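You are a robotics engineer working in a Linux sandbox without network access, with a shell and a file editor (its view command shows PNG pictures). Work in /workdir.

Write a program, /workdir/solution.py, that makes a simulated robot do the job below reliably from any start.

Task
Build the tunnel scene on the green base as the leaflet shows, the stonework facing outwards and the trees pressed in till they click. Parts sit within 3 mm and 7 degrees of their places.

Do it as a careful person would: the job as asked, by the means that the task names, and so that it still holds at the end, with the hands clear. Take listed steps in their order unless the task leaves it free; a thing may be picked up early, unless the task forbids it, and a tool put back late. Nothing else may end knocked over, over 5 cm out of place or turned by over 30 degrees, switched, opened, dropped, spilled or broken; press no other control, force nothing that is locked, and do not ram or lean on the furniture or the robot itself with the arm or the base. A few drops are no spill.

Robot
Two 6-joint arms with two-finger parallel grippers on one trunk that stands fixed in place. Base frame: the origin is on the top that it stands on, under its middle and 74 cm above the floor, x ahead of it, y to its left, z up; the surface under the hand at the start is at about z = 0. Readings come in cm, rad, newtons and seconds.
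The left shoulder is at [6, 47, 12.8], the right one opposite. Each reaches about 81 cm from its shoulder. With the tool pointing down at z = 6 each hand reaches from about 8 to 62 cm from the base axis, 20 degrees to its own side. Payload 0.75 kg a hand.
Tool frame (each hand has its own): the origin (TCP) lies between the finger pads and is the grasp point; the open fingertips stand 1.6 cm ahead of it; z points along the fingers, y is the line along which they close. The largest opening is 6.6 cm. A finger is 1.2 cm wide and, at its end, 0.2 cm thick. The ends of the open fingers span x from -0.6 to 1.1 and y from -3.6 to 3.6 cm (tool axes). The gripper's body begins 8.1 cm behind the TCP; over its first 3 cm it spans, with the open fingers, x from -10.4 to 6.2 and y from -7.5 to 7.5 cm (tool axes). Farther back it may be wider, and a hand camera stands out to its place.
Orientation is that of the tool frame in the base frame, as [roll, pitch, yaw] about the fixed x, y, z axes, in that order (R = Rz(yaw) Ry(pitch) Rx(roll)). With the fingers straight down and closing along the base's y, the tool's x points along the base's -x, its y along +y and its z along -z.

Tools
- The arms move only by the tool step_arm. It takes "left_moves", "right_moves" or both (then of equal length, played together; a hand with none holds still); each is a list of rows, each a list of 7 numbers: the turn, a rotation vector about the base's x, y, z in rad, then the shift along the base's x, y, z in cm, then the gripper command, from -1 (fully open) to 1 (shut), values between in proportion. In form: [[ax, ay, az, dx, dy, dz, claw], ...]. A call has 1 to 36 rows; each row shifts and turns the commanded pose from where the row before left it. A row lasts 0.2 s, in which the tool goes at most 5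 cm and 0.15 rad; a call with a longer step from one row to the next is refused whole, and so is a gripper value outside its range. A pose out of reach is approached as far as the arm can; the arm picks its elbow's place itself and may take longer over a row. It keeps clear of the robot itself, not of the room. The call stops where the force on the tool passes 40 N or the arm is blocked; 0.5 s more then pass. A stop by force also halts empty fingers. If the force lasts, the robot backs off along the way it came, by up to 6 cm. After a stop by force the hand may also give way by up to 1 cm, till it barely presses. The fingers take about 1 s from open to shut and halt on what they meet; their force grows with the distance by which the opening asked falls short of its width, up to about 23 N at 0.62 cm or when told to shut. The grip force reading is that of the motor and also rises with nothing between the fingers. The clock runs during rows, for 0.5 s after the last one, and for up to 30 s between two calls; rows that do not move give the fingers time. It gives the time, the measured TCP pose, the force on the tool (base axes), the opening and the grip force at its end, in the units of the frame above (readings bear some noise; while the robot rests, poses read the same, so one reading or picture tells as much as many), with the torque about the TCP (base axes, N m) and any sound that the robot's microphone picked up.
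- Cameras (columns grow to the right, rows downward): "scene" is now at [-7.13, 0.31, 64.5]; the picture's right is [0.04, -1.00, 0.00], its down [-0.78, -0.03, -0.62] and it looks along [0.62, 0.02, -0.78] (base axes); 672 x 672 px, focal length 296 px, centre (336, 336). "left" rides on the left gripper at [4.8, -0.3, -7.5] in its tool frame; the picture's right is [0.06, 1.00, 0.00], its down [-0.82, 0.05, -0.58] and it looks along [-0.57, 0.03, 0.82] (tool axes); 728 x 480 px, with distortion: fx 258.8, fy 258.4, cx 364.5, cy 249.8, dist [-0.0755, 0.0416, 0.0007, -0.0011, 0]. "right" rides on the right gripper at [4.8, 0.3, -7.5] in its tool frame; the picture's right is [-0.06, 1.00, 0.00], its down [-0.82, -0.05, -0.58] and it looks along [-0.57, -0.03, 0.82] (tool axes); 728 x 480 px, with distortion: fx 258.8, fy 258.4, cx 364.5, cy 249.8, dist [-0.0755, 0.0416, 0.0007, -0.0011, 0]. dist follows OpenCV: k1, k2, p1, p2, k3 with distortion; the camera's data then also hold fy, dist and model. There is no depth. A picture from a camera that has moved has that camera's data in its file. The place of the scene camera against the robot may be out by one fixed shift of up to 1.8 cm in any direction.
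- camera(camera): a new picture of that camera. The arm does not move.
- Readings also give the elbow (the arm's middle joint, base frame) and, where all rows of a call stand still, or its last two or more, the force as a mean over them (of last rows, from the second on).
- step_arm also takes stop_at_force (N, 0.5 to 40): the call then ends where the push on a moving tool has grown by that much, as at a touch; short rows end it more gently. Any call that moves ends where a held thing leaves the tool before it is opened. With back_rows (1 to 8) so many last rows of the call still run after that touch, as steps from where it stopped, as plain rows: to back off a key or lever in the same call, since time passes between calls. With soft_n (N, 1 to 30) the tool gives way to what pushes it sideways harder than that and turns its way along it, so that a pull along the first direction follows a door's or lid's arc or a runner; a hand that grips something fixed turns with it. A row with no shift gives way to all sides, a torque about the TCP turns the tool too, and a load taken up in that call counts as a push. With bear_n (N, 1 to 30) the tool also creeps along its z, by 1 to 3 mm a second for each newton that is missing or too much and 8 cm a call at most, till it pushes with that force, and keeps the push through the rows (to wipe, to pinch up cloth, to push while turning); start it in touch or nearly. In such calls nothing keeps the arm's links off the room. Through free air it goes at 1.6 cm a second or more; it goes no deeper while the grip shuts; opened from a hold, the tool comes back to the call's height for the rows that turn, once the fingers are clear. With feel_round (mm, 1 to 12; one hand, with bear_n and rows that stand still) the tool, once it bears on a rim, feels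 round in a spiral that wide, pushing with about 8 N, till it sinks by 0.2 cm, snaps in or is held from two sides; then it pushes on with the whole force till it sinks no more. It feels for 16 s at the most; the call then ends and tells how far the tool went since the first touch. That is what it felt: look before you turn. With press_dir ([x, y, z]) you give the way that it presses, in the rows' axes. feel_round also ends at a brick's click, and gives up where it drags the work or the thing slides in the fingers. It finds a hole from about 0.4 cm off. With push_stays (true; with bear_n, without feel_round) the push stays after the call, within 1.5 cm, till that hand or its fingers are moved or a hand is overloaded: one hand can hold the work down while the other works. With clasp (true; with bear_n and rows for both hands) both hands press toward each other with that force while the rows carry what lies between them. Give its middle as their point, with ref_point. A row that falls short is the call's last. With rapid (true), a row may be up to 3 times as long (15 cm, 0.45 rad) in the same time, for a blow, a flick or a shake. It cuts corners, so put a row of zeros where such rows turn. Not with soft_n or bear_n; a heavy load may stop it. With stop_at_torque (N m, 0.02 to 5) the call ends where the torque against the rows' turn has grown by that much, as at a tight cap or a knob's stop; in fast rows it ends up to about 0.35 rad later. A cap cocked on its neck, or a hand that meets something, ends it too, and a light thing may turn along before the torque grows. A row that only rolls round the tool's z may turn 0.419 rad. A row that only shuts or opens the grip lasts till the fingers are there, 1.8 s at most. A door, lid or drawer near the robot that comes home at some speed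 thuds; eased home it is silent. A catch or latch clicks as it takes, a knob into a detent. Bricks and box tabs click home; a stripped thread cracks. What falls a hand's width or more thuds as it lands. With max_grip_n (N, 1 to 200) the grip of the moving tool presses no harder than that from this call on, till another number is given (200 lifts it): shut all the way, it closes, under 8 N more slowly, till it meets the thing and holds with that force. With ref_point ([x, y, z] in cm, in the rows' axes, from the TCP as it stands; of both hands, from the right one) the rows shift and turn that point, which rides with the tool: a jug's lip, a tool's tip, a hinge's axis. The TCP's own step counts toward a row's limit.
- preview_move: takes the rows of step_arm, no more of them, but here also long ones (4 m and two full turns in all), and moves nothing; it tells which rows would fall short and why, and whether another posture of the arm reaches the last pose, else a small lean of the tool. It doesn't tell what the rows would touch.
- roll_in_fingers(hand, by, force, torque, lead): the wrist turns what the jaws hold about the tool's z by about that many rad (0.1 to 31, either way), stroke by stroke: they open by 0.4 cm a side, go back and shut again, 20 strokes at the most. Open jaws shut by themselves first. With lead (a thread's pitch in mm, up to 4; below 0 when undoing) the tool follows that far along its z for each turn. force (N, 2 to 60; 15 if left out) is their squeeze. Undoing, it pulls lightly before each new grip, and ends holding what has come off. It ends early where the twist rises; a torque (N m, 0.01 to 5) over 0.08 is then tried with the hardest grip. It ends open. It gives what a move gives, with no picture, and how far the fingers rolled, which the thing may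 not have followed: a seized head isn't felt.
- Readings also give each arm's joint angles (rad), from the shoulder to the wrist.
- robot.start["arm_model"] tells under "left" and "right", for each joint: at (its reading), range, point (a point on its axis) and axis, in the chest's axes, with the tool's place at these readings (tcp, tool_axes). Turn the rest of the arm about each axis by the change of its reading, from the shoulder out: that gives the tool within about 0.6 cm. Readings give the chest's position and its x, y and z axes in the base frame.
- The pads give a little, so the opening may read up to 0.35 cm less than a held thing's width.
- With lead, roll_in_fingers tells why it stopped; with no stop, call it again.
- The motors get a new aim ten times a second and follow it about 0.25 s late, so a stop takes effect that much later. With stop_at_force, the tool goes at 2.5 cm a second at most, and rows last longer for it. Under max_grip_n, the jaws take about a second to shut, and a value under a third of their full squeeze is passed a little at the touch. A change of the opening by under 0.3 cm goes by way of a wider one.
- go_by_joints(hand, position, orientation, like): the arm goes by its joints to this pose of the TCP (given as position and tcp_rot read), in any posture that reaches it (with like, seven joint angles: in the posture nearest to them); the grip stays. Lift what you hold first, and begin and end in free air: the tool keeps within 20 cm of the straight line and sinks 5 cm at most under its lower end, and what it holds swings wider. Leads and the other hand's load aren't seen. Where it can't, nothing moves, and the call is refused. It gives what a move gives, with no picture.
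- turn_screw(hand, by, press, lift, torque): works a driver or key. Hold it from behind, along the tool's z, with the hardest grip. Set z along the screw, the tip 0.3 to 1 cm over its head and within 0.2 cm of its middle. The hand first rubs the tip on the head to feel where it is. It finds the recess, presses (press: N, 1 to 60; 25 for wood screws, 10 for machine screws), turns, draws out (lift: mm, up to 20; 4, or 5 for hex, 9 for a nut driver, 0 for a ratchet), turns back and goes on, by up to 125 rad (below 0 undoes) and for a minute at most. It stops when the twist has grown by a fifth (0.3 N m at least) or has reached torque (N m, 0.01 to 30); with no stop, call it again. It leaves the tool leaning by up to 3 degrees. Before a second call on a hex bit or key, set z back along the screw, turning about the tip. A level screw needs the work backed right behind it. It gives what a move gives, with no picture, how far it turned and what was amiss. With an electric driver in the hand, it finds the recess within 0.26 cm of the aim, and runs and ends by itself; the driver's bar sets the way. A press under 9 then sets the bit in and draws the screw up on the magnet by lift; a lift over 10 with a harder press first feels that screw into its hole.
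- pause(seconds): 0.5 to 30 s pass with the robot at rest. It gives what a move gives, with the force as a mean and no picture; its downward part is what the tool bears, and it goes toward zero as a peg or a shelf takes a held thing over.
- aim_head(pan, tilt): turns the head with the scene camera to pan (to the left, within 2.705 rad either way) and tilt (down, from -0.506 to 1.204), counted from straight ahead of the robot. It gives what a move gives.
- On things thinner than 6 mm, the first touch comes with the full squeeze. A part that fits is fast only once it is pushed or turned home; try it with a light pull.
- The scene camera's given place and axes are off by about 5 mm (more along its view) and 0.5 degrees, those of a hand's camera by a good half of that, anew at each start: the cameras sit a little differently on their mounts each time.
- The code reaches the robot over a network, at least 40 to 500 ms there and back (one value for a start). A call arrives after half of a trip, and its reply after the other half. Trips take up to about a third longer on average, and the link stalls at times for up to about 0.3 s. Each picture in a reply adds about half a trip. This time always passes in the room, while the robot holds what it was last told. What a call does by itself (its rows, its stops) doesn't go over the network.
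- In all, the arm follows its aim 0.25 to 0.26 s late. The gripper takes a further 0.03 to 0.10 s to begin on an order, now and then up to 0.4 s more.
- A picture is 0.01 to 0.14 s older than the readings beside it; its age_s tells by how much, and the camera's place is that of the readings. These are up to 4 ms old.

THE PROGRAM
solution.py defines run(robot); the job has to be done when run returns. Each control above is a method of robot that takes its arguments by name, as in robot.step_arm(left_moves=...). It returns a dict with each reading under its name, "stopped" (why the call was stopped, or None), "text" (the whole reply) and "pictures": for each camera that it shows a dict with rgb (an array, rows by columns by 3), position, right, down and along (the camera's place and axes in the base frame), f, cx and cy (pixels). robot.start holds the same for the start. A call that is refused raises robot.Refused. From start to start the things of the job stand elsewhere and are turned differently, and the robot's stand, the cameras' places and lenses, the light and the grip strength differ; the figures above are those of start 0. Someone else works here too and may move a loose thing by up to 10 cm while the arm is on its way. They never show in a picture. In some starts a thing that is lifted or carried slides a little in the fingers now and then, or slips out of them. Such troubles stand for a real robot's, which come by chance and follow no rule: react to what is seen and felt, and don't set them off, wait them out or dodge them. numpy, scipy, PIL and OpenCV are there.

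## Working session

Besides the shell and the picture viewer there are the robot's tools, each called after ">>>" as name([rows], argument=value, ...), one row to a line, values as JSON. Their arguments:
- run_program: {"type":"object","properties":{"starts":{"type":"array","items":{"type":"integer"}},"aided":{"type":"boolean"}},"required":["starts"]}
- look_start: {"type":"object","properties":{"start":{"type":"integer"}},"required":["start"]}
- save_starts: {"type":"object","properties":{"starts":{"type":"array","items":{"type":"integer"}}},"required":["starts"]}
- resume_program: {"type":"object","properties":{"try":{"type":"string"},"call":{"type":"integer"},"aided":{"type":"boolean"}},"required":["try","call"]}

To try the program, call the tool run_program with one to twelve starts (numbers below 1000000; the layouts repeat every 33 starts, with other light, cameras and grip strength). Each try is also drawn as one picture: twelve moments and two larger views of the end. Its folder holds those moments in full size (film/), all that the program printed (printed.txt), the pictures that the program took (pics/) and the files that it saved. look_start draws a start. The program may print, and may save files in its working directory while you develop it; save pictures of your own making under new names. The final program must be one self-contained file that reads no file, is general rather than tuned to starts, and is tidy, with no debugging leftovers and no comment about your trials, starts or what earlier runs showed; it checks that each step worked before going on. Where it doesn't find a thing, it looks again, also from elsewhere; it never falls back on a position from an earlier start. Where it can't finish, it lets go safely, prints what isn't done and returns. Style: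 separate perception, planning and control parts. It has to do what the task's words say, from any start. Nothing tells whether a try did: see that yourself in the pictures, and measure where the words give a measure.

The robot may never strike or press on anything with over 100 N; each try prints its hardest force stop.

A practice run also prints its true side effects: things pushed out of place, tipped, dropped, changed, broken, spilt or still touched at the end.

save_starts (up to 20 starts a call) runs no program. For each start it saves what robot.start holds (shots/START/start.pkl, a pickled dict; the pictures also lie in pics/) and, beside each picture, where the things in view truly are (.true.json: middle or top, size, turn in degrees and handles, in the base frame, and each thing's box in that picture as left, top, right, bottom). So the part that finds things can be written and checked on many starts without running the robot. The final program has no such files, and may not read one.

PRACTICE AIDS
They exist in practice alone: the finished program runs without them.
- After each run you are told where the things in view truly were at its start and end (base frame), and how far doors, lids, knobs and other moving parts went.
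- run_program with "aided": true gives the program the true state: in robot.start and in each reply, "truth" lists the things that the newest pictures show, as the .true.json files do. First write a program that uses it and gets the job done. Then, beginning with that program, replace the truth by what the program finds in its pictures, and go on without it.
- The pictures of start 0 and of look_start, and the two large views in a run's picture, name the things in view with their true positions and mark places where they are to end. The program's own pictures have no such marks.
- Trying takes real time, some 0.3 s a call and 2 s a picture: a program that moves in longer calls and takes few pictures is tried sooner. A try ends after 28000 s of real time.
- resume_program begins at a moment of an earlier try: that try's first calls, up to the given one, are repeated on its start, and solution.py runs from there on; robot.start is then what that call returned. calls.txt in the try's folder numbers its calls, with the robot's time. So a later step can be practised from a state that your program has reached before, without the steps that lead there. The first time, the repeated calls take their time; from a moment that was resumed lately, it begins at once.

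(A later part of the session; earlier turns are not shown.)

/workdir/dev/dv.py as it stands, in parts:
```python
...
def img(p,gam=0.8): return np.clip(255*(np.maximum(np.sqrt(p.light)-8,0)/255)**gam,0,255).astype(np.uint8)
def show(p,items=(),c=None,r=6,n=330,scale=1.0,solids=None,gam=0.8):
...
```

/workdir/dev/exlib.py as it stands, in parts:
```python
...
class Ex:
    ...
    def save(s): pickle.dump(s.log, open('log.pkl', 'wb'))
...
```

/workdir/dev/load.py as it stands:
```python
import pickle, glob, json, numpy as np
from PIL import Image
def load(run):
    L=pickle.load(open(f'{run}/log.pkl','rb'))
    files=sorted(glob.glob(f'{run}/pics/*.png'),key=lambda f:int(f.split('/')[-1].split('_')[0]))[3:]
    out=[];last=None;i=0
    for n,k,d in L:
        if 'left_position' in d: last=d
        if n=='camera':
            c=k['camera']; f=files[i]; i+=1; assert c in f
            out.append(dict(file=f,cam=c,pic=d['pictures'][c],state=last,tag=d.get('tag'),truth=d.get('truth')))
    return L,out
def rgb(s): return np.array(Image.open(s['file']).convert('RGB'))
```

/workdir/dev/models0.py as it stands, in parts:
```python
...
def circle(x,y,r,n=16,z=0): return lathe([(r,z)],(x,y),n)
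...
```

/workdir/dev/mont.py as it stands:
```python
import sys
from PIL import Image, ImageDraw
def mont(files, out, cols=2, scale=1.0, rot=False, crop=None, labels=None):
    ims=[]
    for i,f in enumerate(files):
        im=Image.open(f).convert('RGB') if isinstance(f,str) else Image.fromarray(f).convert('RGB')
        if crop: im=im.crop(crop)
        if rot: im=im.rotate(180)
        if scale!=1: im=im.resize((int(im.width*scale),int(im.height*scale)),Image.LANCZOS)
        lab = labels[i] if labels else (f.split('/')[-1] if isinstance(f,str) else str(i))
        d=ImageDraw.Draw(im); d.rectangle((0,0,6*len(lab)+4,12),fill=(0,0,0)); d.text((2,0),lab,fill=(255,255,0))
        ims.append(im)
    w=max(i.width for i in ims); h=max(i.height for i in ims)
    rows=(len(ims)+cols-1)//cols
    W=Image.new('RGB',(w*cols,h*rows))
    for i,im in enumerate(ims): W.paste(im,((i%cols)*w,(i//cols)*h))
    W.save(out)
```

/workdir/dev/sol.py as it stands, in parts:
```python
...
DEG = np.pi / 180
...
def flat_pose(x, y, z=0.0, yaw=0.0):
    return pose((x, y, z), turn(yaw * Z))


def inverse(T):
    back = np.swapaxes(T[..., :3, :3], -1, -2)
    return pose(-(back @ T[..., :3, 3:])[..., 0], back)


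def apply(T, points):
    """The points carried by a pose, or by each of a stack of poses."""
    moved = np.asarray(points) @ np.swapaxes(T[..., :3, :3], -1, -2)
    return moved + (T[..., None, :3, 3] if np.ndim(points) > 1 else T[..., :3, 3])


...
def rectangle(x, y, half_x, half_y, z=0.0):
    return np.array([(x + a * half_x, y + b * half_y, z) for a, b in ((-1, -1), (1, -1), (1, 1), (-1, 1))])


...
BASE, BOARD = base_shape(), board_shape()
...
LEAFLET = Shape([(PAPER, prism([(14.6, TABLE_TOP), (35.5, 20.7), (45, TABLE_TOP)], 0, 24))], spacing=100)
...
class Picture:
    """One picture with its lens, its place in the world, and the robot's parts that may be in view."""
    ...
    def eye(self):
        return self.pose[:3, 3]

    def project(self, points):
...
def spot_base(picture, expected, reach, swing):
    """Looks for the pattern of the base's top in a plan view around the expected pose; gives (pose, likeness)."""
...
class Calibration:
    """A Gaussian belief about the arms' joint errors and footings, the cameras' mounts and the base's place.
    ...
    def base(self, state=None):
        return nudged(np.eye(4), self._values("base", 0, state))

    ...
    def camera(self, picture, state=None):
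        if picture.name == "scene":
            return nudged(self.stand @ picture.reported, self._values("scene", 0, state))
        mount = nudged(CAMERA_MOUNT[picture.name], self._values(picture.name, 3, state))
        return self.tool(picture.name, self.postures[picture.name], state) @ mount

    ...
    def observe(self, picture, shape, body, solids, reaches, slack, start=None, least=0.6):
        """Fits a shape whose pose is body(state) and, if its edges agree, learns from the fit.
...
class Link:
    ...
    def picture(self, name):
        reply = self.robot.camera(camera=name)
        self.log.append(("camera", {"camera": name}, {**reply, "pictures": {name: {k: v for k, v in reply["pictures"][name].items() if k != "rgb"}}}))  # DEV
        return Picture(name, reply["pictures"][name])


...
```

```bash
cd /workdir
grep -h MOVED runs/007*/printed.txt; cat > dev/t23.py <<'E'
from dv import *
from load import *
L,S=load('runs/007_start2'); ims=[]
cams=[d for n,k,d in L if n=='camera']
for s,d in zip(S,cams):
    if not s['tag'] or s['tag']=='cal': continue
    k,w=s['tag']
    c={'portal':(0,0,3),'left-hand':(-3.4,-5,2),'right-hand':(3.4,-5,2),'hill':(0,0,5),'hut':(10.5,-6.2,1.5),'tree':(-10.5,-7,3),'slope':(0,-7.7,3)}.get(k)
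    if c is None or w not in ('hover','watch'): continue
    p=Picture(s['cam'],{**s['pic'],'rgb':rgb(s)}); p.pose=d['cal'][0]
    ims.append(show(p,[],c,r=7 if k!='hut' else 3.5,n=320))
Image.fromarray(np.vstack([np.hstack(ims[i:i+4]) for i in range(0,16,4)])).save('v/a.png')
E
python dev/t23.py
```

```text
(no output)
```

View /workdir/v/a.png

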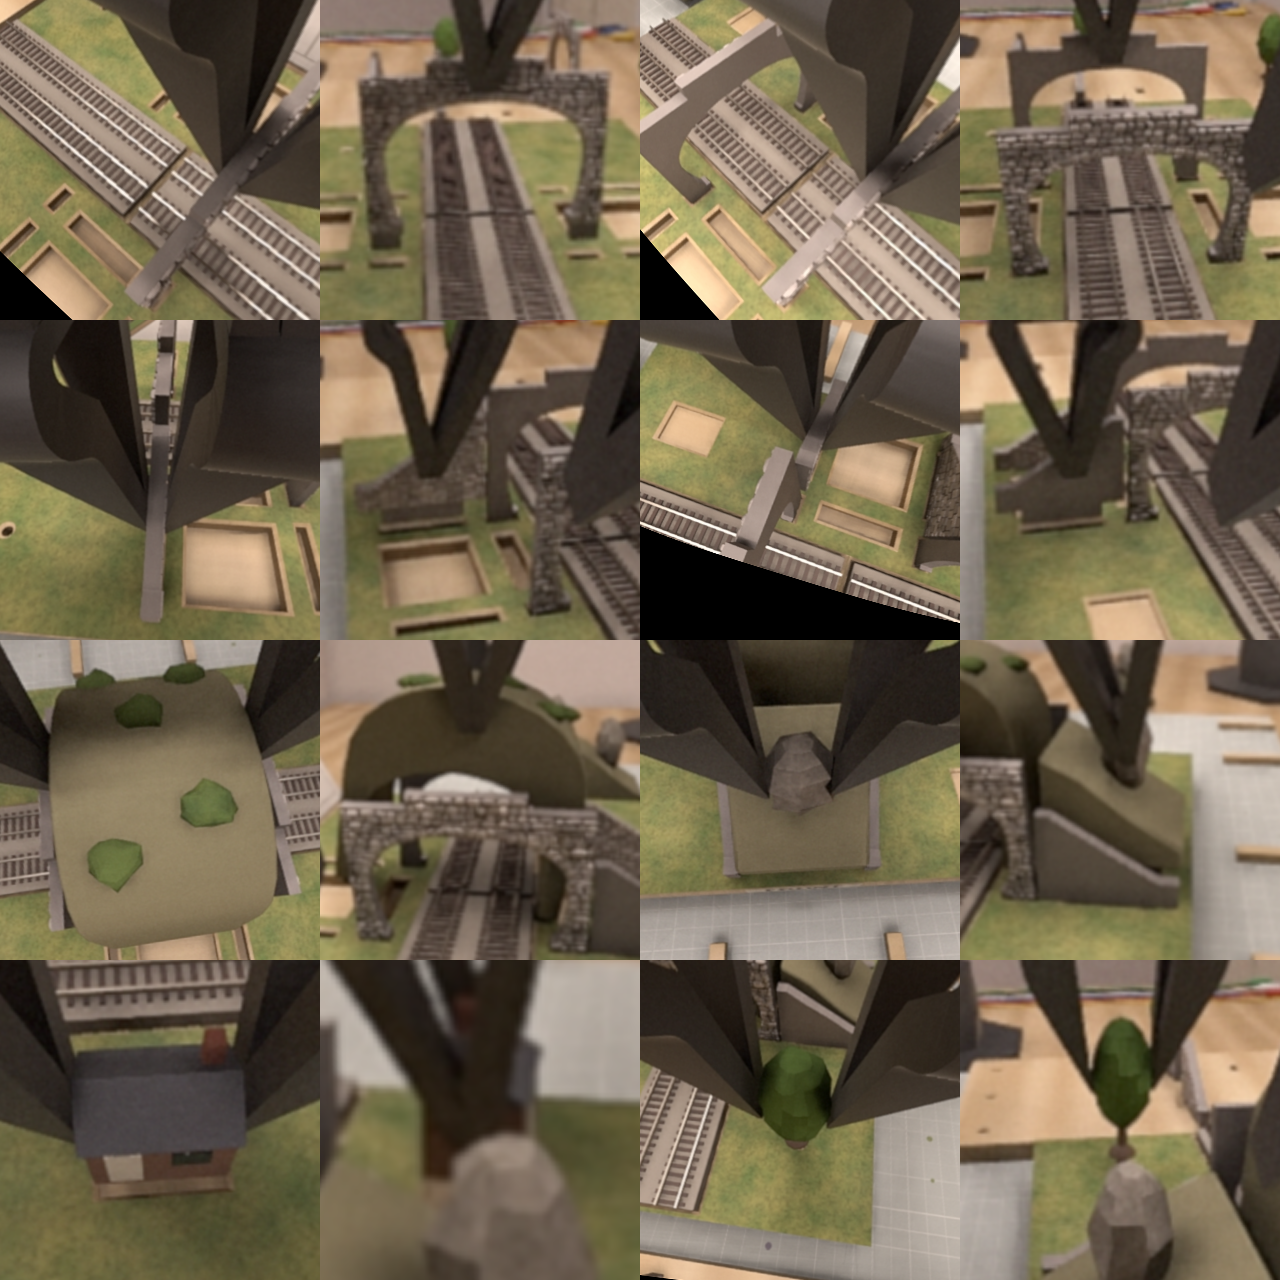

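```bash
cd /workdir && cat > dev/t24.py <<'E'
from dv import *
from load import *
import scipy; print(scipy.__version__)
ims=[]
for s in (0,4):
    st=pickle.load(open(f'shots/{s}/start.pkl','rb')); p=Picture('scene',st['pictures']['scene'])
    B,sc=spot_base(p,flat_pose(34,0,3.3,-90*DEG),22,30*DEG); cal=Calibration(inverse(B)); p.pose=cal.camera(p)
    cal.observe(p,BASE,cal.base,[],(6,3,2),0.01); cal.observe(p,BOARD,lambda x:np.eye(4),[(BASE,cal.base())],(6,3,2),0.03,least=0.4)
    ys=np.linspace(100,-100,640); xs=np.linspace(90,-40,416); G=np.stack(np.broadcast_arrays(xs[:,None],ys[None,:],0.),-1).reshape(-1,3)
    o=cv2.remap(img(p),p.project(apply(inverse(B),G)).reshape(416,640,2).astype(np.float32),None,cv2.INTER_LINEAR)
    for y in range(-80,81,20):
        for x in range(-20,81,20): cv2.circle(o,(int((100-y)*3.2),int((90-x)*3.2)),1,(0,255,255),-1)
    o2=img(p).copy()
    for u in p.project(LEAFLET.corners): cv2.circle(o2,tuple(u.astype(int).tolist()),2,(255,0,255),-1)
    ims.append(np.vstack([o,cv2.resize(o2[130:330,180:500],None,fx=2,fy=2)]))
L,S=load('runs/007_start2'); cams=[d for n,k,d in L if n=='camera']; row=[]
for s,d in zip(S,cams):
    if s['tag'] in (('hut','after'),('hut','after2')):
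        p=Picture(s['cam'],{**s['pic'],'rgb':rgb(s)}); p.pose=d['cal'][0]
        xs=np.linspace(-2,2,400); zs=np.linspace(2.5,-.5,300); G=np.stack(np.broadcast_arrays(xs[None,:]+10.5,-6.2-1.1,zs[:,None]-.3),-1).reshape(-1,3)
        row.append(cv2.remap(img(p),p.project(G).reshape(300,400,2).astype(np.float32),None,cv2.INTER_CUBIC))
top=np.hstack(ims); r=np.hstack(row); Image.fromarray(np.vstack([top,np.pad(r,((0,0),(0,top.shape[1]-r.shape[1]),(0,0)))])).save('v/a.png')
E
python dev/t24.py; ls shots/0 shots/0/pics; head -c 600 shots/0/pics/*scene.true.json
```

```text
1.16.1
shots/0:
pics
start.pkl

shots/0/pics:
000_left.json
000_left.png
000_left.true.json
000_right.json
000_right.png
000_right.true.json
000_scene.json
000_scene.png
000_scene.true.json
{"time_s": 0.0, "things": [{"name": "scenic base", "centre": [39.1, -0.5, 2.2], "size": [30.2, 22.0, 2.2], "yaw": -90.0, "tilt": 0, "foot_top_z": [1.1, 3.3], "box": [279, 312, 406, 388]}, {"name": "double track", "centre": [23.2, -0.5, 2.3], "size": [14.5, 5.0, 1.0], "yaw": -90.0, "tilt": 0, "foot_top_z": [1.8, 2.8], "box": [309, 391, 373, 414]}, {"name": "painted portal", "centre": [48.0, 24.0, 5.3], "size": [9.3, 0.6, 7.6], "yaw": -90.0, "tilt": 0, "foot_top_z": [1.5, 9.1], "box": [236, 300, 274, 320]}, {"name": "painted left-hand wall", "centre": [38.0, 28.0, 3.8], "size": [5.6, 0.6, 4.6], 
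```

View /workdir/v/a.png

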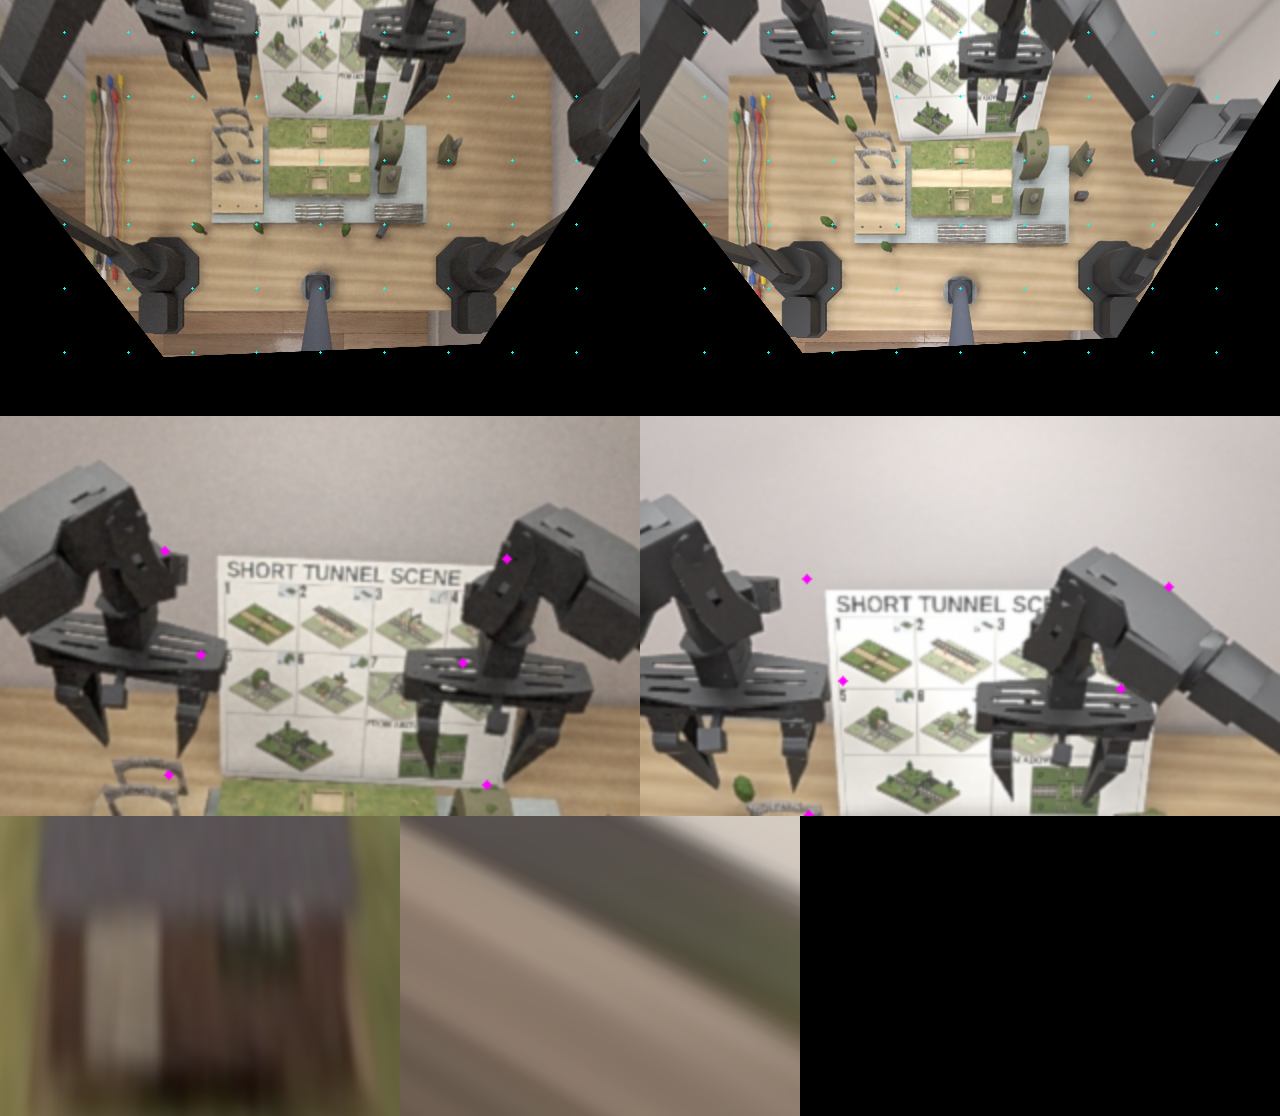

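```bash
cd /workdir && cat > dev/t25.py <<'E'
from dv import *
ims=[]; out={}
for s in range(40):
    st=pickle.load(open(f'shots/{s}/start.pkl','rb')); p=Picture('scene',st['pictures']['scene'])
    B,sc=spot_base(p,flat_pose(34,0,3.3,-90*DEG),22,30*DEG); cal=Calibration(inverse(B)); p.pose=cal.camera(p)
    cal.observe(p,BASE,cal.base,[],(6,3,2),0.01); cal.observe(p,BOARD,lambda x:np.eye(4),[(BASE,cal.base())],(6,3,2),0.03,least=0.4)
    xs=np.linspace(-40,40,240); ts=np.linspace(33,-5,114); G=(xs[None,:,None]*X+ts[:,None,None]*np.array([0,np.sin(.7),np.cos(.7)])+[0,15.4,-3.3]).reshape(-1,3)
    o=cv2.remap(img(p),p.project(G).reshape(114,240,2).astype(np.float32),None,cv2.INTER_LINEAR); cv2.rectangle(o,(57,99),(183,10),(255,0,255),1); cv2.putText(o,str(s),(2,12),0,.4,(0,255,255)); ims.append(o)
    tr=json.load(open(f'shots/{s}/pics/000_scene.true.json'))['things']
    out[s]=sorted({t['name'] for t in tr}); 
print({n for v in out.values() for n in v})
Image.fromarray(np.vstack([np.hstack(ims[i:i+5]) for i in range(0,40,5)])).save('v/a.png')
E
python dev/t25.py
```

```text
{'lineside hut', 'painted right-hand wall', 'model tree', 'painted left-hand wall', 'double track', 'scenic base', 'grassy slope', 'hollow hill', 'painted portal'}
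```

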